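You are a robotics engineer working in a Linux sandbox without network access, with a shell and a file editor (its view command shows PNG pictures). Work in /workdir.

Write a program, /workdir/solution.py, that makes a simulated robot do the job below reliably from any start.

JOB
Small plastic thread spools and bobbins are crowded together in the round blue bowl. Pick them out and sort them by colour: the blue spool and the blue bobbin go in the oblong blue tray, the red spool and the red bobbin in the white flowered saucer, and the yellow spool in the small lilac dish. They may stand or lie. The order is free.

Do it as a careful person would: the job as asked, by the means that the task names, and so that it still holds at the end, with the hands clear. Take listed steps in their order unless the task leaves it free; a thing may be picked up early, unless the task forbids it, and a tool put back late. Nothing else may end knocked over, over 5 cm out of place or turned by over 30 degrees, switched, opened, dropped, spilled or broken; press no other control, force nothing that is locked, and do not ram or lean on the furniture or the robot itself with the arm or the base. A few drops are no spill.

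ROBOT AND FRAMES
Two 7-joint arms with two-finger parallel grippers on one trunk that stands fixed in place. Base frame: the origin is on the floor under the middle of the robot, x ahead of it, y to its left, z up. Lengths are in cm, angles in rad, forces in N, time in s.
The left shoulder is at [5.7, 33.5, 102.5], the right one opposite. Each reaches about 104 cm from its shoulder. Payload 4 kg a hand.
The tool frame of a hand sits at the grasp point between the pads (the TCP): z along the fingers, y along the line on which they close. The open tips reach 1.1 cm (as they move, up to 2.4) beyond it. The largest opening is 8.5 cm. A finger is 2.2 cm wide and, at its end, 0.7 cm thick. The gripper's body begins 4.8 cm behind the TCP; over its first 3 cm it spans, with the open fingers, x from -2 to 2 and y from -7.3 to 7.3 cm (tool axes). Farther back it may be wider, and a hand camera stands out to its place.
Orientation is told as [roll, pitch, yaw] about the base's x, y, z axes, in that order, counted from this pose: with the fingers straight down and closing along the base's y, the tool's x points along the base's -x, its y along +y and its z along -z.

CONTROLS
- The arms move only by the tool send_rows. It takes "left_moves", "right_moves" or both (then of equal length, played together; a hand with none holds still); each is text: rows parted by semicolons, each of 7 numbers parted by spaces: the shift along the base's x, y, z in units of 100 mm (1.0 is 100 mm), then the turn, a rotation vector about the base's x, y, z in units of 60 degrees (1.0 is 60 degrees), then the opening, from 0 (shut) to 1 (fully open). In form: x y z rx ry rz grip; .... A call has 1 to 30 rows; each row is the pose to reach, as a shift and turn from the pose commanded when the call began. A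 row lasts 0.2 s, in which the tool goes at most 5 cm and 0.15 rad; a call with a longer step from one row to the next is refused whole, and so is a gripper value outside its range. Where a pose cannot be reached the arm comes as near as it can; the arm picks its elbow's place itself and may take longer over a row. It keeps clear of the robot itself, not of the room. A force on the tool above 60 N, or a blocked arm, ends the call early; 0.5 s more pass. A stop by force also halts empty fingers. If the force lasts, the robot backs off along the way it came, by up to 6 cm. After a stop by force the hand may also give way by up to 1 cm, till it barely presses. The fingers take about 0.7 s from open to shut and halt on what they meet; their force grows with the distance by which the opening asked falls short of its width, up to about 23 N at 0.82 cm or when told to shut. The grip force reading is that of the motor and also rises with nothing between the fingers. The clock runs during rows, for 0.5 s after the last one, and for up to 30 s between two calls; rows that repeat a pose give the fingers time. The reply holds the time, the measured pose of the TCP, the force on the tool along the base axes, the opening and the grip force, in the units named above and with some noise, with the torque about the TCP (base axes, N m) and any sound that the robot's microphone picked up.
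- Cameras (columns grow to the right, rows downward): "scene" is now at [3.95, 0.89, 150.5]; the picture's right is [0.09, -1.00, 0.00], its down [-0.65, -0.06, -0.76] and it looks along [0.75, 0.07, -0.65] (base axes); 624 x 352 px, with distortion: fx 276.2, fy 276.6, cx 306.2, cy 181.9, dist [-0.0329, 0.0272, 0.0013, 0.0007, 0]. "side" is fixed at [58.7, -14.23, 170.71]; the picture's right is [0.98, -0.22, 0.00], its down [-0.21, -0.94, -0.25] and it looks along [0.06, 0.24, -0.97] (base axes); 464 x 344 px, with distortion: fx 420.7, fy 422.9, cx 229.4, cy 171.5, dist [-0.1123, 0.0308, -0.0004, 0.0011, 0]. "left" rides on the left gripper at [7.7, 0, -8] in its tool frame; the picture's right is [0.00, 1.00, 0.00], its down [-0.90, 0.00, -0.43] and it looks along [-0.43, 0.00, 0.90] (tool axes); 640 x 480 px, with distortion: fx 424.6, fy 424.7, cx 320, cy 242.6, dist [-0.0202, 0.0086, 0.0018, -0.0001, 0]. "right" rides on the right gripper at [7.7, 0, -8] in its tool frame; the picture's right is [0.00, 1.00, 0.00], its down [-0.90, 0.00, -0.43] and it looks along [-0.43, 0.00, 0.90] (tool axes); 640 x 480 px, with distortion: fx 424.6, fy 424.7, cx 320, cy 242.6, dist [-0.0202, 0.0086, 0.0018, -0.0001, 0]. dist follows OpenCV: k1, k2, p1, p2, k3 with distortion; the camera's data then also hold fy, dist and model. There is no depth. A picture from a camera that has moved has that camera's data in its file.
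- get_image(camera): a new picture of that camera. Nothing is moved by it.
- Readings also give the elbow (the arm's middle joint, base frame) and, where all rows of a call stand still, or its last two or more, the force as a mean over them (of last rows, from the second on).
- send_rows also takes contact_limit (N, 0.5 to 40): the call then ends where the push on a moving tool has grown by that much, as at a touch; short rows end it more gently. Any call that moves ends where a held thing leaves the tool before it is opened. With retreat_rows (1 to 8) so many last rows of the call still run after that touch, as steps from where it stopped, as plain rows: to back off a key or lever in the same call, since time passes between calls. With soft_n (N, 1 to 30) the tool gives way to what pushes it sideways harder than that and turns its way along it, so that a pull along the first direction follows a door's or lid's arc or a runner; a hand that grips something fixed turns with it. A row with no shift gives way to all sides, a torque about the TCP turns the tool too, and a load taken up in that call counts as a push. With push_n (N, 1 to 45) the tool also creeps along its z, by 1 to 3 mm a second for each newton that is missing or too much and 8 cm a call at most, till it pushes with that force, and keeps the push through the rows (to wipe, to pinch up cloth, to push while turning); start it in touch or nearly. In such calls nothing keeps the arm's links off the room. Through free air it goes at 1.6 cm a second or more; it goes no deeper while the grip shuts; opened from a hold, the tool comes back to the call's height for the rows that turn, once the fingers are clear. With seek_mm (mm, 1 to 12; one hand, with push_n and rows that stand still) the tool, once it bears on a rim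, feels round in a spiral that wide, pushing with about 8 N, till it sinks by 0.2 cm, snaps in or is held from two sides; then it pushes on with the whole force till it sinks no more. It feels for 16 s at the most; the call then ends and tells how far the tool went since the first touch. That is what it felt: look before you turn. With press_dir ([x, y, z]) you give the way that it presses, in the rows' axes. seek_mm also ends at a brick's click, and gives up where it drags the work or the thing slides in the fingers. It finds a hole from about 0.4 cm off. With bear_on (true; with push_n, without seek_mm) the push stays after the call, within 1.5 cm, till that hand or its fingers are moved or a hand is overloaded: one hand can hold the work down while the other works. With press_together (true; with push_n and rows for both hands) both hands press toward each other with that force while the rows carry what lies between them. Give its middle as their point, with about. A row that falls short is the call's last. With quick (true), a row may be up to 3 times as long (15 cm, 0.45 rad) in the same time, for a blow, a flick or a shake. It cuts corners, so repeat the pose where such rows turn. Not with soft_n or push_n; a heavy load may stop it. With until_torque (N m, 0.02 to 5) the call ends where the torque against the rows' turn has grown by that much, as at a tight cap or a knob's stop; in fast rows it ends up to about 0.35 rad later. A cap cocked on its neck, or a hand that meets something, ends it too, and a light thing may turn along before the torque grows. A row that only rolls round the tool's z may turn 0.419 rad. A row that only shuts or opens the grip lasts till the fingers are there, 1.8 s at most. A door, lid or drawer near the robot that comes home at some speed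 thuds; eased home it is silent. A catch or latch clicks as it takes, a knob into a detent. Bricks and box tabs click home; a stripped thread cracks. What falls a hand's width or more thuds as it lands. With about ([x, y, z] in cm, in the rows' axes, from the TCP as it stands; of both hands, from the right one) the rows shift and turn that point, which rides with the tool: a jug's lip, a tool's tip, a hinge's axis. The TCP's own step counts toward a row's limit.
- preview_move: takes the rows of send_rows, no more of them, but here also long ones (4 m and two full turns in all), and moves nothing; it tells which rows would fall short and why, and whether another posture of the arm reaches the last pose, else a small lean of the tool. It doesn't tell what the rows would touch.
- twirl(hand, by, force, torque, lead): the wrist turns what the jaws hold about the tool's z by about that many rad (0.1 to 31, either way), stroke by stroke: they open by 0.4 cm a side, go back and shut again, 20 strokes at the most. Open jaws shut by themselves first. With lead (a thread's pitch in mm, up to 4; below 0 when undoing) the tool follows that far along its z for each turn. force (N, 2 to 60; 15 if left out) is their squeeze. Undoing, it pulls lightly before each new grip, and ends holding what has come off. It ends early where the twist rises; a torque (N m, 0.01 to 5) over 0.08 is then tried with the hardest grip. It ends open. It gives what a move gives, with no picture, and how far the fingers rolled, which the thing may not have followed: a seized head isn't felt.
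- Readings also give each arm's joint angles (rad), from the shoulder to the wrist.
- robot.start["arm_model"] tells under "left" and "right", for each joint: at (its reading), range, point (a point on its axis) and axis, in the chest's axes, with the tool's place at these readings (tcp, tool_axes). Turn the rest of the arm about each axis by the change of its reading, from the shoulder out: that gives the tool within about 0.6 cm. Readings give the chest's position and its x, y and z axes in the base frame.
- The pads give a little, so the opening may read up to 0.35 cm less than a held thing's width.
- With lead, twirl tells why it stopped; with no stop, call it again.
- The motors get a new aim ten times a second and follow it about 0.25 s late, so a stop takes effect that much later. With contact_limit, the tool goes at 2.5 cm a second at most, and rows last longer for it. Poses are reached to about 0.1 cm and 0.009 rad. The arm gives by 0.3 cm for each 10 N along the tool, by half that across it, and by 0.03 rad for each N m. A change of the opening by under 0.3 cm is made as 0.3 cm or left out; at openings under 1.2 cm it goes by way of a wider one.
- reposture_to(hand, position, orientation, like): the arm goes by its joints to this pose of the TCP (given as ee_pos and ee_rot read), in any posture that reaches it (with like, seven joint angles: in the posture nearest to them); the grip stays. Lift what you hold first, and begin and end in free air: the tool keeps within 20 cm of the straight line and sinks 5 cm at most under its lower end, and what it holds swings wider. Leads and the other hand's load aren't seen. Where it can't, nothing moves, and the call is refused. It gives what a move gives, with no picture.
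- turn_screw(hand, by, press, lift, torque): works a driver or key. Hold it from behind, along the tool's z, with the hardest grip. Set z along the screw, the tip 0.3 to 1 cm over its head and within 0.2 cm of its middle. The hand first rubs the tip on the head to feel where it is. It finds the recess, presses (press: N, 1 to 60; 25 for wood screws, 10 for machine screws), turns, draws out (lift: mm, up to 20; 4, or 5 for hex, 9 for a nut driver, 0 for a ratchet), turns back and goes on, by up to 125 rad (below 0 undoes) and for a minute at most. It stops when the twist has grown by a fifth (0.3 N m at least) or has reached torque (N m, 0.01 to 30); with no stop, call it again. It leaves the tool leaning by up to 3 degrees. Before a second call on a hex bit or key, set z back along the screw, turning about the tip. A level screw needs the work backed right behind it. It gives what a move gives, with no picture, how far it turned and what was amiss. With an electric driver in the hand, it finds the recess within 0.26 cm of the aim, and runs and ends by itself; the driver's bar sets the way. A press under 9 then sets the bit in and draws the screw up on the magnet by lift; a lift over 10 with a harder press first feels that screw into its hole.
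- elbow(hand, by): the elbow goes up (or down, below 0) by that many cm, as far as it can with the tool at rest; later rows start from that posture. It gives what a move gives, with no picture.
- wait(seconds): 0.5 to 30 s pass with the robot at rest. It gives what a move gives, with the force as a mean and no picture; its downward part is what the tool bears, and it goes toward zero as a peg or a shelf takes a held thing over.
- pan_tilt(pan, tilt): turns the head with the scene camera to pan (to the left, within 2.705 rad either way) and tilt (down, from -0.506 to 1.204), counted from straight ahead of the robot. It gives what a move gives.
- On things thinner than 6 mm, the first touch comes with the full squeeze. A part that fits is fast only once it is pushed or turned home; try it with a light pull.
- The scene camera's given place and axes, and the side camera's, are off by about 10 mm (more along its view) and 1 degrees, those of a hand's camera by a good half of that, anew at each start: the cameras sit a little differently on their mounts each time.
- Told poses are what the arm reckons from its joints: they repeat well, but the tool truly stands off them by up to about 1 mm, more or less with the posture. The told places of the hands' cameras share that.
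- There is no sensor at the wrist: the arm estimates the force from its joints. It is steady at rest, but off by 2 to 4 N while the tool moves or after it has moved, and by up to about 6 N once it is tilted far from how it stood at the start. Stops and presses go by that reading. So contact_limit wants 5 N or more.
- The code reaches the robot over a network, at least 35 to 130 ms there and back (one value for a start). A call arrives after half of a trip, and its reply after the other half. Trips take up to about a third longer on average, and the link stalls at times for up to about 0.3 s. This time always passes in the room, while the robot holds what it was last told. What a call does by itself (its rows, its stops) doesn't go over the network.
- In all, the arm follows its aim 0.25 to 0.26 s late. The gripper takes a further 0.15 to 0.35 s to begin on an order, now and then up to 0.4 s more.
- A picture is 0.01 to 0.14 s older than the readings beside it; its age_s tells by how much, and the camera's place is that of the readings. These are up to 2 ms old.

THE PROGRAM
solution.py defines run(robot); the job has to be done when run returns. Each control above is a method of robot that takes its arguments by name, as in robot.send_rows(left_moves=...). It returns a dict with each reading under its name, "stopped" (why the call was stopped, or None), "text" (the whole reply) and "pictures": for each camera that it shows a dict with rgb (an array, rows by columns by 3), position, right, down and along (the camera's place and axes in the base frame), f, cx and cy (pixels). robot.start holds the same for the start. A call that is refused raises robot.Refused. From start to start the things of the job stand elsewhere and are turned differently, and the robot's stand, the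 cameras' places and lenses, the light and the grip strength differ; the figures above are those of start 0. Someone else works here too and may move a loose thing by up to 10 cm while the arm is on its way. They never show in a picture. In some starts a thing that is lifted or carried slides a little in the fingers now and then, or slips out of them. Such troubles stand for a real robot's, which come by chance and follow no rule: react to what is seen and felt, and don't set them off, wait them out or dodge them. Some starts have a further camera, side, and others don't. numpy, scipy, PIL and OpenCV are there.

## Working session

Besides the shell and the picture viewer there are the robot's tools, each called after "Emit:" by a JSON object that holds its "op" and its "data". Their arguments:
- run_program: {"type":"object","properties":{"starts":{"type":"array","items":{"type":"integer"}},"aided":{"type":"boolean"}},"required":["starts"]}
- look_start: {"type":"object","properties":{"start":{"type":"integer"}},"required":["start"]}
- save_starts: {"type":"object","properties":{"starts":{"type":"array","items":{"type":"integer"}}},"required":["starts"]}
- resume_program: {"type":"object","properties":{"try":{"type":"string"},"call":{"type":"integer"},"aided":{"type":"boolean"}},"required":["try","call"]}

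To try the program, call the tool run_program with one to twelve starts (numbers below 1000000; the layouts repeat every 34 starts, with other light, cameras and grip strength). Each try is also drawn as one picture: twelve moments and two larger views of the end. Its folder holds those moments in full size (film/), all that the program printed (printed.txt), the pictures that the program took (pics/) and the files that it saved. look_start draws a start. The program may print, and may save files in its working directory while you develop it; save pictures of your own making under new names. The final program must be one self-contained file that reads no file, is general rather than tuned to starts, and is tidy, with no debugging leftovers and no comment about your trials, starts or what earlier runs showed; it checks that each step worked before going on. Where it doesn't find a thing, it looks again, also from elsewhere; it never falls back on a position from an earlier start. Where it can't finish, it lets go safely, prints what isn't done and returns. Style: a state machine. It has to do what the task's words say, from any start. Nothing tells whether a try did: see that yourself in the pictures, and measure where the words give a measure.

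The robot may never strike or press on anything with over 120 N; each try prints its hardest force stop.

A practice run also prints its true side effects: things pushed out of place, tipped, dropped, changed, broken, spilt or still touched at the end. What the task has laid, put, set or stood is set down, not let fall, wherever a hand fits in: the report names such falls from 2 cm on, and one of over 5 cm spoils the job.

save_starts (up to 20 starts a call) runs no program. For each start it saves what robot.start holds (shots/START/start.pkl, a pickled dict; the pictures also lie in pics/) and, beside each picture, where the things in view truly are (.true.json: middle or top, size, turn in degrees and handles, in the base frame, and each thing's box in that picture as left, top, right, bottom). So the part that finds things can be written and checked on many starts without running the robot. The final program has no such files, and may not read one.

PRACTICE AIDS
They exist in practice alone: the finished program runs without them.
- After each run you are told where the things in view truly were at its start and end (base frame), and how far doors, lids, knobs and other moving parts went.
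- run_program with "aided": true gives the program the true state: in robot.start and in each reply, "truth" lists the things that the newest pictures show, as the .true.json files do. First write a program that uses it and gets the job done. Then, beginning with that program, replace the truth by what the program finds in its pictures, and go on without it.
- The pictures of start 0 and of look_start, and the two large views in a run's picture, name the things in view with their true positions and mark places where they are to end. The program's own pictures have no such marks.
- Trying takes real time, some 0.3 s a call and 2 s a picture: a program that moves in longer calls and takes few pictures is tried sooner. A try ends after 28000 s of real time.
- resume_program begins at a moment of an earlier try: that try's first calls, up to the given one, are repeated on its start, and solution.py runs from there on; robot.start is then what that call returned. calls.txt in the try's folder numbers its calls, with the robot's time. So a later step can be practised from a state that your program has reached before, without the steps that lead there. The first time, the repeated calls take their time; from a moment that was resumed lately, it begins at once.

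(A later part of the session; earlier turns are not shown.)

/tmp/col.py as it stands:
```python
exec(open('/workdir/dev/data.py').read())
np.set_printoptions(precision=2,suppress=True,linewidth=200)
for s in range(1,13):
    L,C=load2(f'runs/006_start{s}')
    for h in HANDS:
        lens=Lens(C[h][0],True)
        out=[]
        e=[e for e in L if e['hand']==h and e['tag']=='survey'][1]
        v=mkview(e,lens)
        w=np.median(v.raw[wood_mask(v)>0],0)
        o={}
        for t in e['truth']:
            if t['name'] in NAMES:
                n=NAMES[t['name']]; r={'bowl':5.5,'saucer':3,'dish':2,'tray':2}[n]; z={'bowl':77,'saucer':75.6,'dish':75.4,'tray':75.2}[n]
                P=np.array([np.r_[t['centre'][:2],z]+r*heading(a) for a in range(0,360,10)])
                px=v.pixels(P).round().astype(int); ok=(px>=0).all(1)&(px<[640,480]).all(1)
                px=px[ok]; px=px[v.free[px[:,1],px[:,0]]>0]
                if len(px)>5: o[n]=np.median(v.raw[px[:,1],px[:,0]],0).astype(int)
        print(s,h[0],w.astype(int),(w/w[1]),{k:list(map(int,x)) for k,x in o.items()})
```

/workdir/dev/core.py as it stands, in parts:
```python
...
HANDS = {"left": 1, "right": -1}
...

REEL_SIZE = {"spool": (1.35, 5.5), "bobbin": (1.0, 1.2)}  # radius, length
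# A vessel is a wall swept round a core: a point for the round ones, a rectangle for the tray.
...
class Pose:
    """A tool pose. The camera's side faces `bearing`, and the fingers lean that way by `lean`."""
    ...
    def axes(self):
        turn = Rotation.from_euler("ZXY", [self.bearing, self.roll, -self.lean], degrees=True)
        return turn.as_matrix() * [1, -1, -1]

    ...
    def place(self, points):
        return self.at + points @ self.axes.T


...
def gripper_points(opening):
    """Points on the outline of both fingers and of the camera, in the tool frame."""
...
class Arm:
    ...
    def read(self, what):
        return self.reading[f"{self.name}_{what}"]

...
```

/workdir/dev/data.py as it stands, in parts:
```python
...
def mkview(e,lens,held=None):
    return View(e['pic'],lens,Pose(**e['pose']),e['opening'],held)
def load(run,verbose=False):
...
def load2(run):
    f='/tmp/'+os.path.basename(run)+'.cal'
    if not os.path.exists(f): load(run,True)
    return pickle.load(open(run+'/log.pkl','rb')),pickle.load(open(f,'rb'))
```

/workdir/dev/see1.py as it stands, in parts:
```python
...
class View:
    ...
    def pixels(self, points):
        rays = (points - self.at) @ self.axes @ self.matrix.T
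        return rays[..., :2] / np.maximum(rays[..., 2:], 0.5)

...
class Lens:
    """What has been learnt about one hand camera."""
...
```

```bash
cd /workdir; sed -i "s/if t\['name'\] in NAMES:/if t['name'] in NAMES and 'centre' in t:/" /tmp/col.py; python3 /tmp/col.py; python3 - <<'E'
import pickle
L=pickle.load(open('/workdir/runs/006_start1/log.pkl','rb'))
for t in L[1]['truth']: print(t)
E
```

```text
1 l [137  95  56] [1.44 1.   0.59] {'bowl': [56, 73, 77], 'saucer': [221, 217, 204], 'tray': [181, 203, 206], 'dish': [156, 137, 146]}
1 r [121  84  50] [1.44 1.   0.6 ] {'bowl': [47, 60, 65], 'saucer': [201, 198, 191], 'dish': [138, 122, 135], 'tray': [166, 189, 196]}
2 l [135  97  59] [1.39 1.   0.61] {'bowl': [54, 71, 77], 'dish': [144, 131, 146], 'tray': [179, 207, 216], 'saucer': [233, 238, 234]}
2 r [157 110  64] [1.43 1.   0.58] {'bowl': [59, 73, 74], 'tray': [216, 240, 242], 'dish': [162, 145, 155]}
3 l [130  91  55] [1.43 1.   0.6 ] {'bowl': [49, 66, 69], 'saucer': [208, 206, 196], 'dish': [123, 110, 119], 'tray': [167, 189, 193]}
3 r [132  94  58] [1.4  1.   0.62] {'bowl': [49, 63, 70], 'dish': [127, 115, 132], 'tray': [162, 191, 204], 'saucer': [208, 212, 211]}
4 l [108  76  46] [1.42 1.   0.61] {'bowl': [39, 52, 57], 'dish': [111, 101, 111], 'tray': [152, 173, 180], 'saucer': [195, 197, 193]}
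4 r [121  83  48] [1.46 1.   0.58] {'bowl': [45, 53, 55], 'tray': [172, 188, 189], 'dish': [126, 110, 120]}
5 l [130  91  58] [1.43 1.   0.64] {'bowl': [53, 68, 73], 'dish': [137, 122, 138], 'saucer': [233, 235, 234], 'tray': [166, 190, 201]}
5 r [119  91  58] [1.31 1.   0.64] {'saucer': [192, 211, 217], 'bowl': [45, 62, 69], 'tray': [158, 191, 206], 'dish': [126, 122, 142]}
6 l [114  79  47] [1.44 1.   0.59] {'bowl': [42, 56, 62], 'saucer': [186, 185, 179], 'dish': [117, 103, 116], 'tray': [160, 179, 185]}
6 r [126  93  56] [1.35 1.   0.6 ] {'bowl': [46, 63, 69], 'saucer': [202, 211, 208], 'dish': [127, 118, 135], 'tray': [166, 200, 210]}
7 l [116  81  47] [1.43 1.   0.58] {'bowl': [46, 62, 63], 'saucer': [188, 187, 175], 'tray': [164, 188, 190], 'dish': [130, 116, 124]}
7 r [121  83  46] [1.46 1.   0.55] {'bowl': [47, 61, 60], 'dish': [124, 108, 113], 'tray': [158, 178, 177], 'saucer': [197, 194, 180]}
8 l [123  88  53] [1.4 1.  0.6] {'saucer': [204, 206, 199], 'bowl': [45, 59, 63], 'tray': [161, 187, 193], 'dish': [123, 112, 124]}
8 r [118  86  51] [1.37 1.   0.59] {'bowl': [44, 58, 63], 'dish': [113, 104, 117], 'saucer': [191, 196, 189], 'tray': [144, 171, 179]}
9 l [132  96  61] [1.38 1.   0.64] {'bowl': [52, 69, 74], 'saucer': [232, 240, 235], 'dish': [139, 128, 143], 'tray': [181, 214, 223]}
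9 r [124  85  51] [1.46 1.   0.6 ] {'tray': [172, 190, 193], 'bowl': [45, 54, 56], 'dish': [125, 110, 120], 'saucer': [196, 192, 183]}
10 l [129  93  59] [1.39 1.   0.63] {'bowl': [51, 68, 76], 'saucer': [203, 206, 206], 'tray': [173, 204, 218], 'dish': [139, 127, 145]}
10 r [135  90  52] [1.5  1.   0.58] {'bowl': [54, 65, 67], 'dish': [146, 125, 136], 'tray': [188, 207, 212], 'saucer': [211, 204, 193]}
11 l [107  81  49] [1.32 1.   0.6 ] {'bowl': [39, 56, 62], 'saucer': [182, 195, 193], 'tray': [166, 200, 210], 'dish': [119, 114, 129]}
11 r [115  83  49] [1.39 1.   0.59] {'bowl': [41, 55, 59], 'saucer': [188, 195, 188], 'dish': [123, 113, 127], 'tray': [155, 184, 190]}
12 l [111  77  43] [1.44 1.   0.56] {'bowl': [43, 58, 61], 'tray': [145, 168, 169], 'dish': [115, 104, 112], 'saucer': [181, 182, 170]}
12 r [117  81  45] [1.44 1.   0.56] {'bowl': [47, 59, 64], 'tray': [144, 167, 172], 'dish': [121, 108, 121], 'saucer': [178, 177, 169]}
{'name': 'thread spool', 'centre': [64.4, -7.9, 78.1], 'size': [2.7, 2.7, 5.5], 'yaw': -90.0, 'tilt': 0, 'foot_top_z': [75.4, 80.9]}
{'name': 'bobbin tray', 'top': [70.0, -23.8, 75.2], 'size': [6.2, 10.2], 'yaw': 16.0}
{'name': 'thread spool', 'centre': [64.4, -2.5, 78.1], 'size': [2.7, 2.7, 5.5], 'yaw': -90.0, 'tilt': 0, 'foot_top_z': [75.4, 80.9]}
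{'name': 'pin saucer', 'top': [66.9, 19.6, 75.6], 'size': [8.0, 8.0], 'yaw': 110.0}
{'name': 'thread spool', 'centre': [66.7, -5.2, 78.1], 'size': [2.7, 2.7, 5.5], 'yaw': -90.0, 'tilt': 0, 'foot_top_z': [75.4, 80.9]}
{'name': 'lilac dish', 'top': [76.9, -12.4, 75.4], 'size': [4.4, 4.4], 'yaw': -176.0}
{'name': 'wound bobbin', 'centre': [61.5, -6.8, 76.0], 'size': [2.0, 2.0, 1.2], 'yaw': -90.0, 'tilt': 0, 'foot_top_z': [75.4, 76.6]}
{'name': 'wound bobbin', 'centre': [61.5, -3.6, 76.0], 'size': [2.0, 2.0, 1.2], 'yaw': -90.0, 'tilt': 0, 'foot_top_z': [75.4, 76.6]}
{'name': 'button bowl', 'centre': [64.0, -5.2, 76.7], 'size': [12.8, 12.5, 3.3], 'yaw': -90.0, 'tilt': 0, 'foot_top_z': [75.0, 78.3]}
{'name': 'thread spool', 'centre': [77.5, 4.8, 77.7], 'size': [2.7, 2.7, 5.5], 'yaw': -90.0, 'tilt': 0, 'foot_top_z': [75.0, 80.5]}
{'name': 'flowered saucer', 'centre': [66.9, 19.6, 76.4], 'size': [14.8, 14.8, 2.8], 'yaw': 110.0, 'tilt': 0, 'foot_top_z': [75.0, 77.8]}
{'name': 'bobbin tray', 'centre': [70.0, -23.8, 75.8], 'size': [7.0, 11.0, 1.6], 'yaw': 16.0, 'tilt': 0, 'foot_top_z': [75.0, 76.6]}
{'name': 'lilac dish', 'centre': [76.9, -12.4, 76.1], 'size': [6.9, 6.7, 2.1], 'yaw': -176.0, 'tilt': 0, 'foot_top_z': [75.0, 77.1]}
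{'name': 'lint roller', 'centre': [85.0, 32.0, 77.6], 'size': [21.7, 5.1, 5.1], 'yaw': -87.0, 'tilt': 0, 'foot_top_z': [75.0, 80.1], 'handles': [[84.7, 37.6, 77.6]]}
```

```bash
cd /workdir; cat > /tmp/crop.py <<'E'
exec(open('/workdir/dev/data.py').read())
ims=[]
for s,tags in ((2,('cal','hover','held','placed','final')),(10,('final','placed')),(6,('final',))):
    L,C=load2(f'runs/006_start{s}')
    for i,e in enumerate(L):
        if e['tag'] not in tags or (e['tag']=='cal' and i!=9): continue
        v=mkview(e,Lens(C[e['hand']][0],True))
        for t in e['truth']:
            if t['name'] in('thread spool','wound bobbin') and 'centre' in t:
                c=np.array(t['centre']); p=v.pixels(c); d=np.linalg.norm(c-v.at)
                if s!=2 and t['name']=='thread spool': continue
                if not(30<p[0]<610 and 30<p[1]<450): continue
                ang=np.degrees(np.arccos((v.at[2]-c[2])/d))
                if s==2 and ang<18 and e['tag']!='final': continue
                w=int(425/d*(3.2 if t['name']=='thread spool' else 1.8))
                im=cv2.resize(cv2.getRectSubPix(v.raw,(2*w,2*w),tuple(map(float,p))),(192,192),interpolation=cv2.INTER_CUBIC)
                cv2.putText(im,f"{s}/{i} {e['tag']} {ang:.0f} t{t['tilt']}",(2,12),0,.42,(255,255,0),1); ims.append(im)
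print(len(ims)); ims=ims[:60]
while len(ims)%10: ims.append(ims[0]*0)
cv2.imwrite('/tmp/v/m.png',np.vstack([np.hstack(ims[i:i+10]) for i in range(0,len(ims),10)])[...,::-1])
E
python3 /tmp/crop.py
```

```text
36
```

View /tmp/v/m.png

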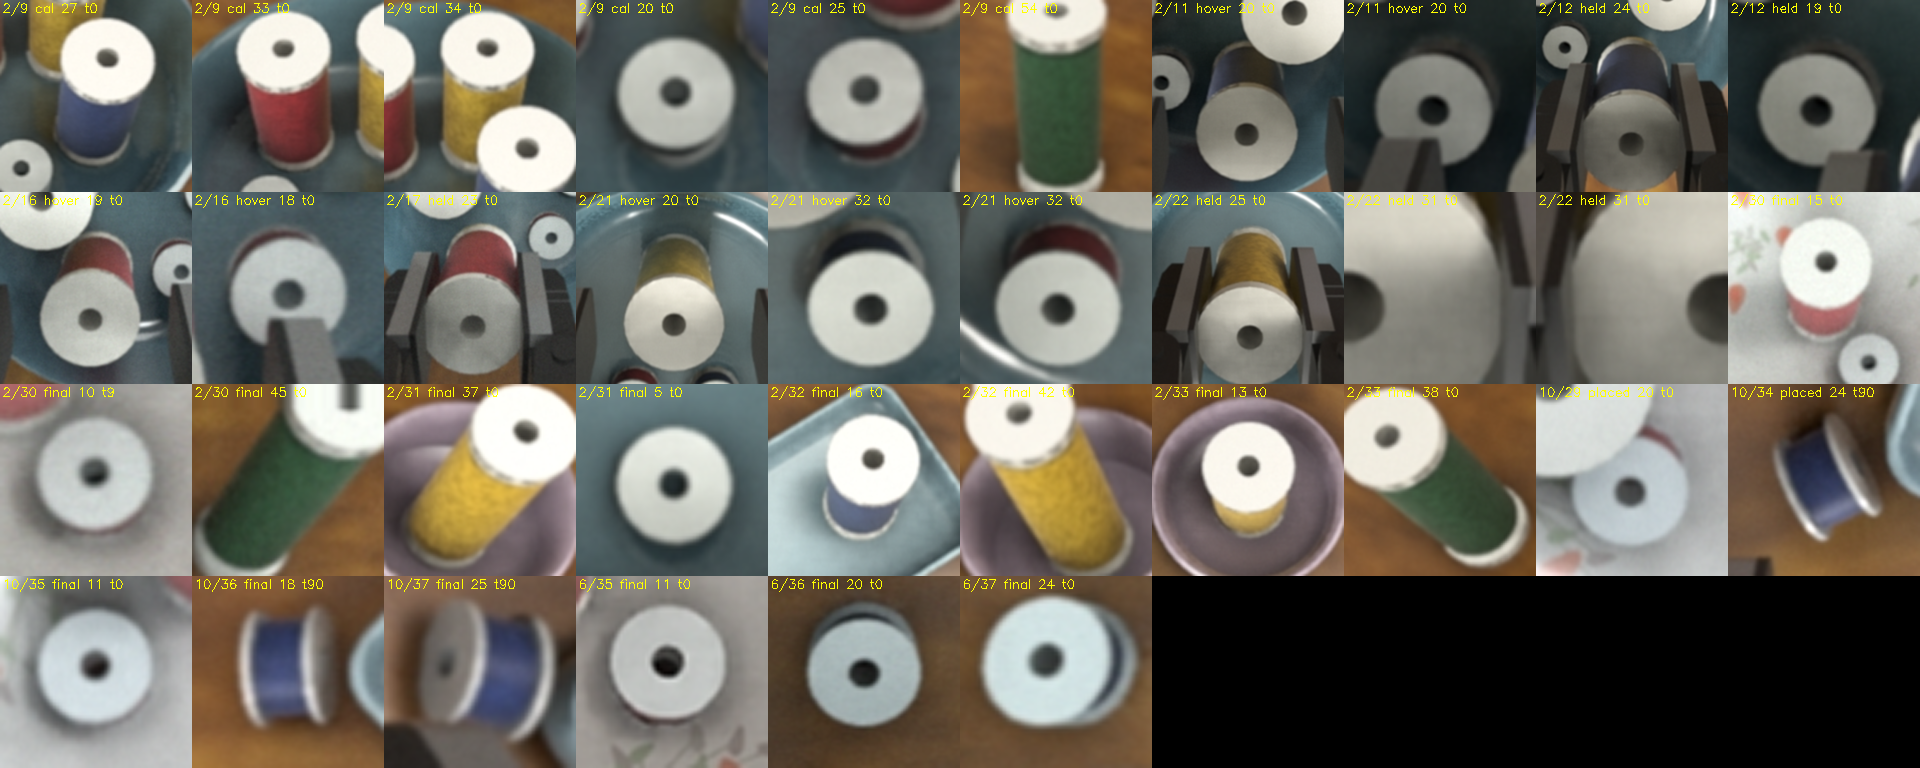

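```bash
cd /workdir; python3 - <<'E'
import pickle,numpy as np
s=pickle.load(open('shots/0/start.pkl','rb'))
print(s['arm_model']['left']); print(s.keys())
E
head -c 1500 runs/006_start1/calls.txt; ls runs/006_start1 runs/006_start1/pics | head -30; cat runs/006_start1/pics/$(ls runs/006_start1/pics | grep json | head -6| tail -1) | head -c 900
```

```text
{'at': [-0.50318, 0.65555, -1.27374, 1.51146, 0.62902, 1.43815, 2.34712], 'range': [[-3.05433, 3.05433], [-2.19911, 2.19911], [-3.05433, 3.05433], [0.03491, 2.53073], [-3.05433, 3.05433], [-2.04204, 2.04204], [-3.05433, 3.05433]], 'point': [[6.0, 33.0, -12.84], [5.74, 33.47, 0.0], [16.67, 40.21, 16.68], [27.57, 46.0, 33.73], [41.72, 30.87, 31.37], [49.07, 23.37, 29.98], [49.07, 23.34, 13.23]], 'axis': [[0.0, 0.0, -1.0], [-0.4823, 0.876, 0.0], [0.534, 0.2939, 0.7928], [0.5229, 0.622, -0.5828], [0.6949, -0.7071, -0.1311], [0.7133, 0.7009, 0.0005], [0.0011, -0.0005, -1.0]], 'slides': [False, False, False, False, False, False, False], 'tcp': [49.09, 23.34, -0.97], 'tool_axes': [[-1.0, -0.0004, -0.0011], [-0.0004, 1.0, -0.0005], [0.0011, -0.0005, -1.0]]}
dict_keys(['stopped', 'text', 'time', 'left_ee_pos', 'left_ee_rot', 'left_wrist_force', 'left_moment', 'left_opening', 'left_grip_force', 'left_joint angles', 'left_elbow', 'right_ee_pos', 'right_ee_rot', 'right_wrist_force', 'right_moment', 'right_opening', 'right_grip_force', 'right_joint angles', 'right_elbow', 'chest position', 'chest axes', 'head pan, tilt', 'pictures', 'arm_model'])
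1 5.4 s send_rows
2 6.6 s send_rows
3 12.0 s send_rows
4 13.2 s send_rows
5 15.1 s send_rows
6 15.2 s get_image
7 17.4 s send_rows
8 17.5 s get_image
9 19.7 s send_rows
10 19.8 s get_image
11 24.5 s send_rows
12 24.6 s get_image
13 27.6 s send_rows
14 27.8 s get_image
15 31.3 s send_rows
16 33.1 s send_rows
17 33.2 s get_image
18 35.5 s send_rows
19 35.6 s get_image
20 38.8 s send_rows
21 38.9 s get_image
22 43.6 s send_rows
23 43.7 s get_image
24 47.2 s send_rows
25 47.4 s get_image
26 50.6 s send_rows
27 50.7 s get_image
28 53.9 s send_rows
29 54.0 s get_image
30 55.7 s send_rows
31 57.3 s send_rows
32 59.0 s send_rows
33 59.1 s get_image
34 62.1 s send_rows
35 62.2 s get_image
36 63.7 s send_rows
37 66.1 s send_rows
38 67.7 s send_rows
39 69.3 s send_rows
40 69.5 s get_image
41 72.5 s send_rows
42 75.9 s send_rows
43 76.0 s get_image
44 79.0 s send_rows
45 79.1 s get_image
46 80.8 s send_rows
47 82.4 s send_rows
48 84.0 s send_rows
49 84.1 s get_image
50 87.4 s send_rows
51 87.5 s get_image
52 88.9 s send_rows
53 91.4 s send_rows
54 93.0 s send_rows
55 94.7 s send_rows
56 94.8 s get_image
57 97.6 s send_rows
58 100.6 s send_rows
59 100.7 s get_image
60 103.5 s send_rows
61 103.6 s get_image
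62 105.6 s send_rows
63 107.2 s send_rows
64 108.6 s send_rows
65 108.7 s get_image
66 111.1 s send_rows
67 111.2 s get_image
68 112.5 s send_rows
69 115.1 s send_rows
70 117.2 s send_rows
71 119.0 s send_rows
72 119.1 s get_image
73 121.8 s send_rows
74 121.9 s get_image
75 125.8 s senruns/006_start1:
calls.txt
film
film.png
log.pkl
pics
printed.txt
solution.py

runs/006_start1/pics:
000_left.json
000_left.png
000_right.json
000_right.png
000_scene.json
000_scene.png
000_side.json
000_side.png
008_left.json
008_left.png
011_left.json
011_left.png
013_left.json
013_left.png
016_left.json
016_left.png
018_left.json
018_left.png
022_right.json
022_right.png
{"position": [64.17, 5.29, 114.8], "right": [-0.262, -0.9651, -0.001], "down": [-0.9589, 0.2604, -0.1128], "along": [0.1091, -0.0286, -0.9936], "f": 424.6, "cx": 320.0, "cy": 242.6, "fy": 424.7, "dist": [-0.0202, 0.0086, 0.0018, -0.0001, 0], "model": "radial", "age_s": 0.039}
```

View /workdir/start0/pics/000_scene.png

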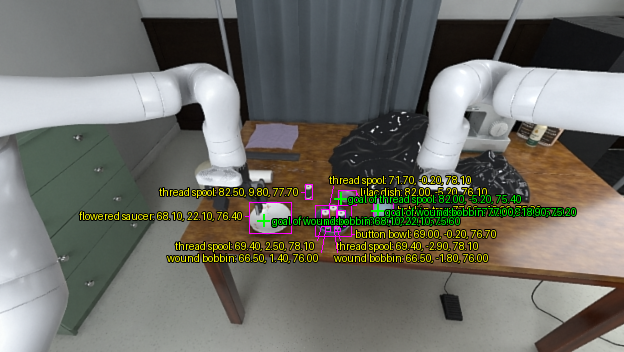

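```bash
cd /workdir/dev; cp see1.py see1_old.py; cat > see1.py <<'E'


# ------------------------------------------------------------------ pictures

@dataclass(eq=False)
class Lens:
    """What has been learnt about one hand camera: its turn and shift on the mount, its colour cast."""
    mount: np.ndarray = field(default_factory=lambda: np.zeros(6))
    gain: np.ndarray = field(default_factory=lambda: np.ones(3))


class Chart:
    """A square grid on a level plane; columns run along x and rows along y."""

    def __init__(self, middle, width, cell):
        self.cell, self.size = cell, int(width / cell)
        self.corner = middle - np.array([width / 2, width / 2, 0])

    def point(self, column, row):
        return self.corner + np.array([column, row, 0]) * self.cell


def sample(image, pixels):
    values = cv2.remap(image, pixels.astype(np.float32).reshape(1, -1, 2), None, cv2.INTER_LINEAR)
    return values.reshape(pixels.shape[:-1] + image.shape[2:])


class View:
    """One picture of a hand camera, freed of distortion, with the means to measure in it."""

    def __init__(self, picture, lens, tool, opening):
        self.lens, self.tool, self.opening = lens, tool, opening
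        self.matrix = np.array([[picture["f"], 0, picture["cx"]],
                                [0, picture.get("fy", picture["f"]), picture["cy"]], [0, 0, 1]])
        self.raw = cv2.undistort(picture["rgb"], self.matrix, np.array(picture.get("dist", np.zeros(5))))
        self.told_axes = np.array([picture["right"], picture["down"], picture["along"]]).T
        self.told_at = np.array(picture["position"])
        self.develop()

    def remount(self):
        self.axes = self.told_axes @ Rotation.from_rotvec(self.lens.mount[:3]).as_matrix()
        self.at = self.told_at + self.told_axes @ self.lens.mount[3:]

    def develop(self):
        """Applies what is known of the lens, and marks the pixels that the fingers leave free."""
        self.remount()
        self.rgb = cv2.GaussianBlur((self.raw * self.lens.gain).astype(np.float32), (0, 0), 0.7)
        self.free = np.zeros(self.raw.shape[:2], np.float32)
        self.free[2:-2, 2:-2] = 1
        fingers = gripper_points(self.opening)[:-4]
        for part in (fingers[fingers[:, 1] > 0], fingers[fingers[:, 1] <= 0]):
            self.paint(self.free, self.tool.place(part), 8 if self.lens.mount.any() else 35)

    def paint(self, mask, points, margin):
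        """Clears a mask within the outline of some points and a margin of pixels round it."""
        hull = cv2.convexHull(np.clip(self.pixels(points), -2000, 2000).astype(np.int32))
        cv2.fillConvexPoly(mask, hull, 0)
        cv2.polylines(mask, [hull], True, 0, 2 * margin)

    def pixels(self, points):
        rays = (points - self.at) @ self.axes @ self.matrix.T
        return rays[..., :2] / np.maximum(rays[..., 2:], 0.5)

    def scale(self, point):
        """Pixels to the cm at a point."""
        return self.matrix[0, 0] / max(1.0, (point - self.at) @ self.axes[:, 2])

    def frames(self, points):
        return sample(self.free, self.pixels(points)) > 0.99

    def on_level(self, pixels, height):
        rays = np.c_[pixels, np.ones(len(pixels))] @ np.linalg.inv(self.matrix).T @ self.axes.T
        return self.at + rays * ((height - self.at[2]) / np.minimum(rays[:, 2:], -0.05))

    def middle(self, height):
        return self.on_level(self.matrix[None, :2, 2], height)[0]

    def chart(self, height, cell):
        """A chart of what the picture shows of a level."""
        middle = self.middle(height)
        return Chart(middle, 2.0 * np.linalg.norm(middle - self.at), cell)

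    def from_above(self, image, chart):
        """An image as it would look from straight above if everything lay on the chart's level."""
        to_rays = np.column_stack([chart.cell * np.eye(3)[:, :2], chart.corner - self.at])
        return cv2.warpPerspective(image, self.matrix @ self.axes.T @ to_rays, (chart.size, chart.size),
                                   flags=cv2.INTER_LINEAR | cv2.WARP_INVERSE_MAP)


# ------------------------------------------------------------------ calibration on the table's grain

def wood_mask(view):
    red, green, blue = cv2.split(cv2.GaussianBlur(view.rgb, (0, 0), 1.3))
    wood = (red > 1.25 * blue + 4) & (red > 0.95 * green) & (red > 45) & (view.free > 0)
    return cv2.erode(wood.astype(np.uint8), np.ones((7, 7), np.uint8)).astype(np.float32)


def grain(view, chart):
    """The fine pattern of the bare table top from above, and where it is valid."""
    mask = wood_mask(view)
    shade = view.from_above(np.log(view.raw.mean(2, dtype=np.float32) + 10) * mask, chart)
    weight = view.from_above(mask, chart)
    fine, coarse = (cv2.GaussianBlur(shade, (0, 0), s) / (cv2.GaussianBlur(weight, (0, 0), s) + 1e-4)
                    for s in (1.0, 4.0))
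    return (fine - coarse) * (weight > 0.99), weight > 0.99


def table_height(first, second):
    """The level on which the grain of two views coincides, or None."""
    lowest_camera = min(first.at[2], second.at[2])
    best, height = 0.25, None
    for level in np.arange(lowest_camera - 65, lowest_camera - 15, 0.4):
        chart = Chart((first.middle(level) + second.middle(level)) / 2, 45, 0.2)
        (a, valid_a), (b, valid_b) = grain(first, chart), grain(second, chart)
        both = valid_a & valid_b
        if both.sum() > 2000:
            match = cv2.matchTemplate(a * both, (b * both)[2:-2, 2:-2], cv2.TM_CCORR_NORMED).max()
            if match > best:
                best, height = match, level
    return height


def grain_matches(first, second, chart, reach, half=20):
    """Pairs of chart points at which two charts of the grain show the same patch."""
    pairs = []
    span = half + reach
    for row in range(span, chart.size - span, 24):
        for column in range(span, chart.size - span, 24):
            patch = np.s_[row - half:row + half + 1, column - half:column + half + 1]
            if min(first[1][patch].mean(), second[1][patch].mean()) < 0.85:
                continue
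            window = second[0][row - span:row + span + 1, column - span:column + span + 1]
            score = cv2.matchTemplate(window, first[0][patch], cv2.TM_CCOEFF_NORMED)
            r, c = np.unravel_index(score.argmax(), score.shape)
            if score[r, c] < 0.65 or min(r, c) == 0 or max(r, c) == 2 * reach:
                continue
            s = score[r - 1:r + 2, c - 1:c + 2]
            twist = (s[2, 2] + s[0, 0] - s[2, 0] - s[0, 2]) / 4
            curve = np.array([[s[1, 2] + s[1, 0] - 2 * s[1, 1], twist],
                              [twist, s[2, 1] + s[0, 1] - 2 * s[1, 1]]])
            if np.linalg.eigvalsh(curve)[1] < -0.006:
                fine = np.linalg.solve(curve, [s[1, 0] - s[1, 2], s[0, 1] - s[2, 1]]) / 2
                pairs.append((chart.point(column, row),
                              chart.point(column + c - reach + fine[0], row + r - reach + fine[1])))
    return np.array(pairs)


def calibrate(views, middle):
    """Fits the lenses so that all views show the grain near a point of the table in the same place.

    Returns the table's height, or None if the views do not agree well enough.
    """
    lenses = list(dict.fromkeys(view.lens for view in views))
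    guess = np.r_[np.zeros(6 * len(lenses)), middle[2]]
    links = []

    def misfit(x):
        mounts = x[:-1].reshape(-1, 6)
        for lens, mount in zip(lenses, mounts):
            lens.mount = mount
        for view in views:
            view.remount()
        gaps = [(a.on_level(in_a, x[-1]) - b.on_level(in_b, x[-1]))[:, :2].ravel() * min(1, 4 / len(in_a) ** 0.5)
                for a, in_a, b, in_b in links]
        return np.concatenate([*gaps, 3 * mounts[:, :3].ravel(), 0.05 * mounts[:, 3:].ravel()])

    for reach in (28, 10, 4):
        misfit(guess)
        chart = Chart(np.r_[middle[:2], guess[-1]], 60, 0.1)
        grains = [grain(view, chart) for view in views]
        links.clear()
        for (a, grain_a), (b, grain_b) in itertools.combinations(zip(views, grains), 2):
            pairs = grain_matches(grain_a, grain_b, chart, reach)
            if len(pairs) >= 3:
                links.append((a, a.pixels(pairs[:, 0]), b, b.pixels(pairs[:, 1])))
        if len(links) < len(views):
            return None
        guess = least_squares(misfit, guess, loss="soft_l1", f_scale=0.05, x_scale="jac", max_nfev=30).x
    if np.median(np.abs(misfit(guess))) > 0.08:
        return None
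    for lens in lenses:
        wood = np.vstack([view.raw[wood_mask(view) > 0] for view in views if view.lens is lens])
        lens.gain = WOOD_COLOUR / np.median(wood, axis=0)
    for view in views:
        view.develop()
    return guess[-1]
E
sed -i 's/^REEL_SIZE = /WOOD_COLOUR = np.array([124.0, 86.0, 50.0])\nREEL_SIZE = /' core.py
cat > data.py <<'E'
import pickle,os,sys,glob,time
src=''.join(open('/workdir/dev/'+f).read() for f in os.environ.get('PARTS','core.py see1.py see2.py').split() if os.path.exists('/workdir/dev/'+f))
open('/tmp/parts.py','w').write(src)
exec(compile(src,'/tmp/parts.py','exec'))
np.set_printoptions(precision=2,suppress=True,linewidth=200)
NAMES={'button bowl':'bowl','flowered saucer':'saucer','lilac dish':'dish','bobbin tray':'tray'}
def mkview(e,lens):
    return View(e['pic'],lens,Pose(**e['pose']),e['opening'])
def load(run,redo=False):
    L=pickle.load(open(run+'/log.pkl','rb')); f='/tmp/'+os.path.basename(run)+'.cal2'
    if redo or not os.path.exists(f):
        lens={h:Lens() for h in HANDS}; t=time.time()
        vs=[mkview(e,lens[e['hand']]) for e in L if e['tag'] in('survey','cal')]
        z0=table_height(vs[0],vs[1]); t1=time.time()-t
        z=calibrate(vs,np.array([68,0,z0]))
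        print(run,round(z0,1),z and round(z,2),[(np.degrees(l.mount[:3]),l.mount[3:],l.gain) for l in lens.values()],round(t1,1),round(time.time()-t-t1,1))
        pickle.dump(({h:l.__dict__ for h,l in lens.items()},z),open(f,'wb'))
    C,z=pickle.load(open(f,'rb'))
    return L,{h:Lens(**c) for h,c in C.items()},z
E
cd /workdir; python3 - <<'E' | sed 's/array//g'
exec(open('/workdir/dev/data.py').read())
for s in range(1,13): load(f'runs/006_start{s}',True)
E
```

```text
runs/006_start1 75.0 74.88 [(([-0.41,  0.66,  0.14]), ([ 0.12, -0.06,  0.22]), ([0.95, 0.96, 0.96])), (([ 0.42, -0.28,  0.57]), ([-0.1 ,  0.  ,  0.91]), ([1.09, 1.09, 1.09]))] 2.4 2.8
runs/006_start2 75.0 74.89 [(([-0.07,  0.46,  0.25]), ([ 0.67,  0.17, -0.01]), ([0.95, 0.91, 0.89])), (([ 0.37, -0.51, -0.08]), ([ 0.01, -0.14,  0.18]), ([0.86, 0.86, 0.88]))] 2.5 2.9
runs/006_start3 75.0 74.94 [(([-0.24,  0.38,  0.31]), ([ 0.7 , -0.32, -0.03]), ([0.98, 0.97, 0.94])), (([-0.41, -0.11,  0.06]), ([-0.26, -0.42,  0.51]), ([1.02, 0.99, 0.93]))] 2.5 2.6
runs/006_start4 74.2 74.92 [(([ 0.67, -0.15, -0.51]), ([-0.43, -0.01, -0.51]), ([1.17, 1.16, 1.14])), (([ 0.42, -0.48,  0.19]), ([-0.15,  0.54, -0.56]), ([1.01, 1.02, 1.04]))] 2.6 3.0
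runs/006_start5 75.0 74.93 [(([0.46, 0.14, 0.03]), ([-0.54,  0.03,  0.05]), ([0.98, 0.98, 0.93])), (([-0.19, -0.19, -0.35]), ([0.39, 0.25, 0.01]), ([1.06, 0.98, 0.89]))] 2.4 2.7
runs/006_start6 75.0 74.97 [(([-0.26, -0.15,  0.12]), ([ 0.64,  0.15, -0.05]), ([1.14, 1.15, 1.14])), (([-0.49, -0.27,  0.5 ]), ([-0.19, -0.41, -0.44]), ([1.1 , 1.04, 1.02]))] 2.5 3.0
runs/006_start7 73.8 74.88 [(([0.23, 0.18, 0.74]), ([ 0.21,  0.36, -0.63]), ([1.14, 1.13, 1.16])), (([-0.08, -0.21,  0.79]), ([ 0.41, -0.37, -0.29]), ([1.07, 1.09, 1.14]))] 2.8 3.3
runs/006_start8 75.0 75.28 [(([-0.09,  0.75,  0.81]), ([-0.19, -0.44, -0.02]), ([1.03, 1.  , 0.96])), (([-0.03,  0.13, -0.2 ]), ([0.99, 0.08, 1.35]), ([1.01, 0.97, 0.93]))] 2.6 2.8
runs/006_start9 75.8 74.96 [(([ 0.18, -0.17,  0.76]), ([0.81, 0.4 , 0.38]), ([0.98, 0.92, 0.86])), (([ 0.31, -0.15,  0.09]), ([-0.18,  1.06, -0.06]), ([1.01, 1.01, 1.  ]))] 2.6 2.8
runs/006_start10 75.8 74.91 [(([ 0.26, -0.49, -0.63]), ([0.46, 0.15, 0.45]), ([0.94, 0.91, 0.85])), (([0.04, 0.09, 0.21]), ([-0.07,  0.09,  0.56]), ([0.93, 0.97, 0.96]))] 2.4 2.8
runs/006_start11 75.0 74.92 [(([-0.58, -0.03, -0.34]), ([-0.17, -0.34, -0.03]), ([1.19, 1.09, 1.06])), (([-0.07, -0.69,  0.01]), ([-0.3 ,  0.77,  0.41]), ([1.15, 1.1 , 1.09]))] 2.4 2.7
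runs/006_start12 75.4 74.93 [(([-0.32,  0.06,  0.35]), ([ 0.05, -0.48,  0.15]), ([1.15, 1.13, 1.19])), (([-0.28,  0.11, -0.04]), ([-0.06,  0.28,  0.44]), ([1.19, 1.19, 1.28]))] 2.4 2.6
```

```bash
cd /workdir; grep -n STOP runs/006_start8/printed.txt | head; python3 - <<'E' | sed 's/array//g'
exec(open('/workdir/dev/data.py').read())
for s in (8,1):
  L,lens,z=load(f'runs/006_start{s}')
  E=[e for e in L if e['tag'] in('survey','cal')]
  vs=[mkview(e,lens[e['hand']]) for e in E]
  for e in E: print(e['hand'],e['pose'],e['pic'].get('age_s'),e['time'])
  ch=Chart(np.array([68,0,z]),60,.1); G=[grain(v,ch) for v in vs]
  M=np.zeros((10,10));N=np.zeros((10,10),int)
  for i,j in itertools.combinations(range(10),2):
    p=grain_matches(G[i],G[j],ch,10)
    if len(p)>2: M[i,j]=M[j,i]=np.median(np.linalg.norm(p[:,0]-p[:,1],axis=1)); N[i,j]=len(p)
  print(M);print(N)
E
```

```text
30:STOP 137.5 the arm fell short [68.81 15.65 80.3 ]
31:STOP 141.2 the arm fell short [68.78 15.32 85.3 ]
left {'at': ([ 61.98,  24.07, 104.02]), 'bearing': np.float64(-14.988155002322912), 'lean': np.float64(32.14293230683918), 'roll': np.float64(1.2722218725854067e-14)} 0.03 15.1
left {'at': ([ 62.  ,   6.  , 103.99]), 'bearing': np.float64(-14.957671738844965), 'lean': np.float64(32.14294521228744), 'roll': np.float64(0.04851368074897298)} 0.039 17.5
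left {'at': ([65.92, -6.87, 92.48]), 'bearing': np.float64(28.34583375074592), 'lean': np.float64(25.61125810923111), 'roll': np.float64(-0.10333268999303223)} 0.02 20.1
left {'at': ([69.12, -1.65, 92.4 ]), 'bearing': np.float64(-91.72314122150681), 'lean': np.float64(25.49679997597097), 'roll': np.float64(0.2068630244676129)} 0.045 24.9
left {'at': ([60.99, -0.2 , 87.27]), 'bearing': np.float64(-31.718522620142952), 'lean': np.float64(53.51425806521889), 'roll': np.float64(0.0)} 0.02 28.0
right {'at': ([ 61.97, -24.01, 103.99]), 'bearing': np.float64(14.938007038967044), 'lean': np.float64(32.08584281606161), 'roll': np.float64(0.1941764220242124)} 0.046 33.4
right {'at': ([ 62.  ,  -6.  , 104.01]), 'bearing': np.float64(14.938007038967044), 'lean': np.float64(32.08584281606161), 'roll': np.float64(0.1941764220242124)} 0.019 35.8
right {'at': ([68.6 , -8.65, 92.49]), 'bearing': np.float64(84.10309398090844), 'lean': np.float64(25.32483423302398), 'roll': np.float64(0.15536857465332773)} 0.018 39.0
right {'at': ([66.07, -3.1 , 92.48]), 'bearing': np.float64(-35.68683577714215), 'lean': np.float64(25.783280307115763), 'roll': np.float64(0.20636717044143257)} 0.033 43.7
right {'at': ([60.4 , -8.98, 87.26]), 'bearing': np.float64(23.92629660636375), 'lean': np.float64(53.628849624245056), 'roll': np.float64(-1.2722218725854067e-14)} 0.018 47.7
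[[0.   0.03 0.04 0.17 0.08 0.04 0.06 0.02 0.08 0.15]
 [0.03 0.   0.03 0.17 0.08 0.05 0.05 0.06 0.09 0.15]
 [0.04 0.03 0.   0.14 0.1  0.03 0.06 0.09 0.12 0.14]
 [0.17 0.17 0.14 0.   0.22 0.15 0.2  0.22 0.24 0.26]
 [0.08 0.08 0.1  0.22 0.   0.09 0.05 0.1  0.04 0.16]
 [0.04 0.05 0.03 0.15 0.09 0.   0.06 0.1  0.1  0.15]
 [0.06 0.05 0.06 0.2  0.05 0.06 0.   0.07 0.06 0.15]
 [0.02 0.06 0.09 0.22 0.1  0.1  0.07 0.   0.15 0.17]
 [0.08 0.09 0.12 0.24 0.04 0.1  0.06 0.15 0.   0.11]
 [0.15 0.15 0.14 0.26 0.16 0.15 0.15 0.17 0.11 0.  ]]
[[ 0 65 19 13 16 19 45 21 20 23]
 [ 0  0 46 47 66 63 86 51 61 51]
 [ 0  0  0 46 33 38 44 44 41 31]
 [ 0  0  0  0 37 38 40 45 40 31]
 [ 0  0  0  0  0 51 46 39 46 41]
 [ 0  0  0  0  0  0 47 37 48 37]
 [ 0  0  0  0  0  0  0 44 47 55]
 [ 0  0  0  0  0  0  0  0 50 33]
 [ 0  0  0  0  0  0  0  0  0 36]
 [ 0  0  0  0  0  0  0  0  0  0]]
left {'at': ([ 61.93,  24.05, 104.01]), 'bearing': np.float64(-15.102746561349079), 'lean': np.float64(31.97104496829994), 'roll': np.float64(0.0)} 0.043 15.1
left {'at': ([ 61.99,   5.99, 104.01]), 'bearing': np.float64(-15.102746561349079), 'lean': np.float64(31.97104496829994), 'roll': np.float64(0.0)} 0.039 17.4
left {'at': ([60.86, -6.73, 92.46]), 'bearing': np.float64(26.226407189599307), 'lean': np.float64(25.3247788505955), 'roll': np.float64(-0.1035790655620312)} 0.024 19.7
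left {'at': ([64.22, -1.73, 92.45]), 'bearing': np.float64(-93.59796449427182), 'lean': np.float64(25.496621883321623), 'roll': np.float64(0.0)} 0.019 24.5
left {'at': ([56.19,  0.06, 87.22]), 'bearing': np.float64(-33.90759301084149), 'lean': np.float64(53.28529461293896), 'roll': np.float64(-0.13701322135355246)} 0.031 27.6
right {'at': ([ 61.95, -24.  , 104.  ]), 'bearing': np.float64(14.839554844354325), 'lean': np.float64(32.08575256451598), 'roll': np.float64(-0.14563236445851052)} 0.014 33.1
right {'at': ([ 61.99,  -6.03, 103.99]), 'bearing': np.float64(14.839554844354325), 'lean': np.float64(32.08575256451598), 'roll': np.float64(-0.14563236445851052)} 0.044 35.5
right {'at': ([63.77, -8.71, 92.48]), 'bearing': np.float64(85.79649519054846), 'lean': np.float64(25.611492612263493), 'roll': np.float64(-0.2583315560379406)} 0.025 38.8
right {'at': ([61.09, -3.17, 92.47]), 'bearing': np.float64(-34.24750580505031), 'lean': np.float64(25.496666406310855), 'roll': np.float64(0.10343155056454743)} 0.019 43.6
right {'at': ([55.53, -9.3 , 87.22]), 'bearing': np.float64(25.89494933567636), 'lean': np.float64(53.68681526401336), 'roll': np.float64(-0.23751589021448893)} 0.015 47.2
[[0.   0.08 0.13 0.09 0.06 0.02 0.04 0.12 0.07 0.12]
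 [0.08 0.   0.11 0.12 0.09 0.06 0.06 0.18 0.09 0.05]
 [0.13 0.11 0.   0.19 0.14 0.14 0.18 0.27 0.16 0.11]
 [0.09 0.12 0.19 0.   0.04 0.09 0.11 0.2  0.15 0.15]
 [0.06 0.09 0.14 0.04 0.   0.08 0.08 0.16 0.12 0.13]
 [0.02 0.06 0.14 0.09 0.08 0.   0.03 0.11 0.09 0.1 ]
 [0.04 0.06 0.18 0.11 0.08 0.03 0.   0.12 0.06 0.09]
 [0.12 0.18 0.27 0.2  0.16 0.11 0.12 0.   0.11 0.19]
 [0.07 0.09 0.16 0.15 0.12 0.09 0.06 0.11 0.   0.08]
 [0.12 0.05 0.11 0.15 0.13 0.1  0.09 0.19 0.08 0.  ]]
[[  0  76  17  17  26  28  65  23  24  34]
 [  0   0  43  38  63  62 117  49  53  65]
 [  0   0   0  37  25  22  46  41  36  38]
 [  0   0   0   0  28  26  39  41  37  26]
 [  0   0   0   0   0  56  55  35  45  40]
 [  0   0   0   0   0   0  53  33  42  38]
 [  0   0   0   0   0   0   0  50  50  64]
 [  0   0   0   0   0   0   0   0  47  39]
 [  0   0   0   0   0   0   0   0   0  36]
 [  0   0   0   0   0   0   0   0   0   0]]
```

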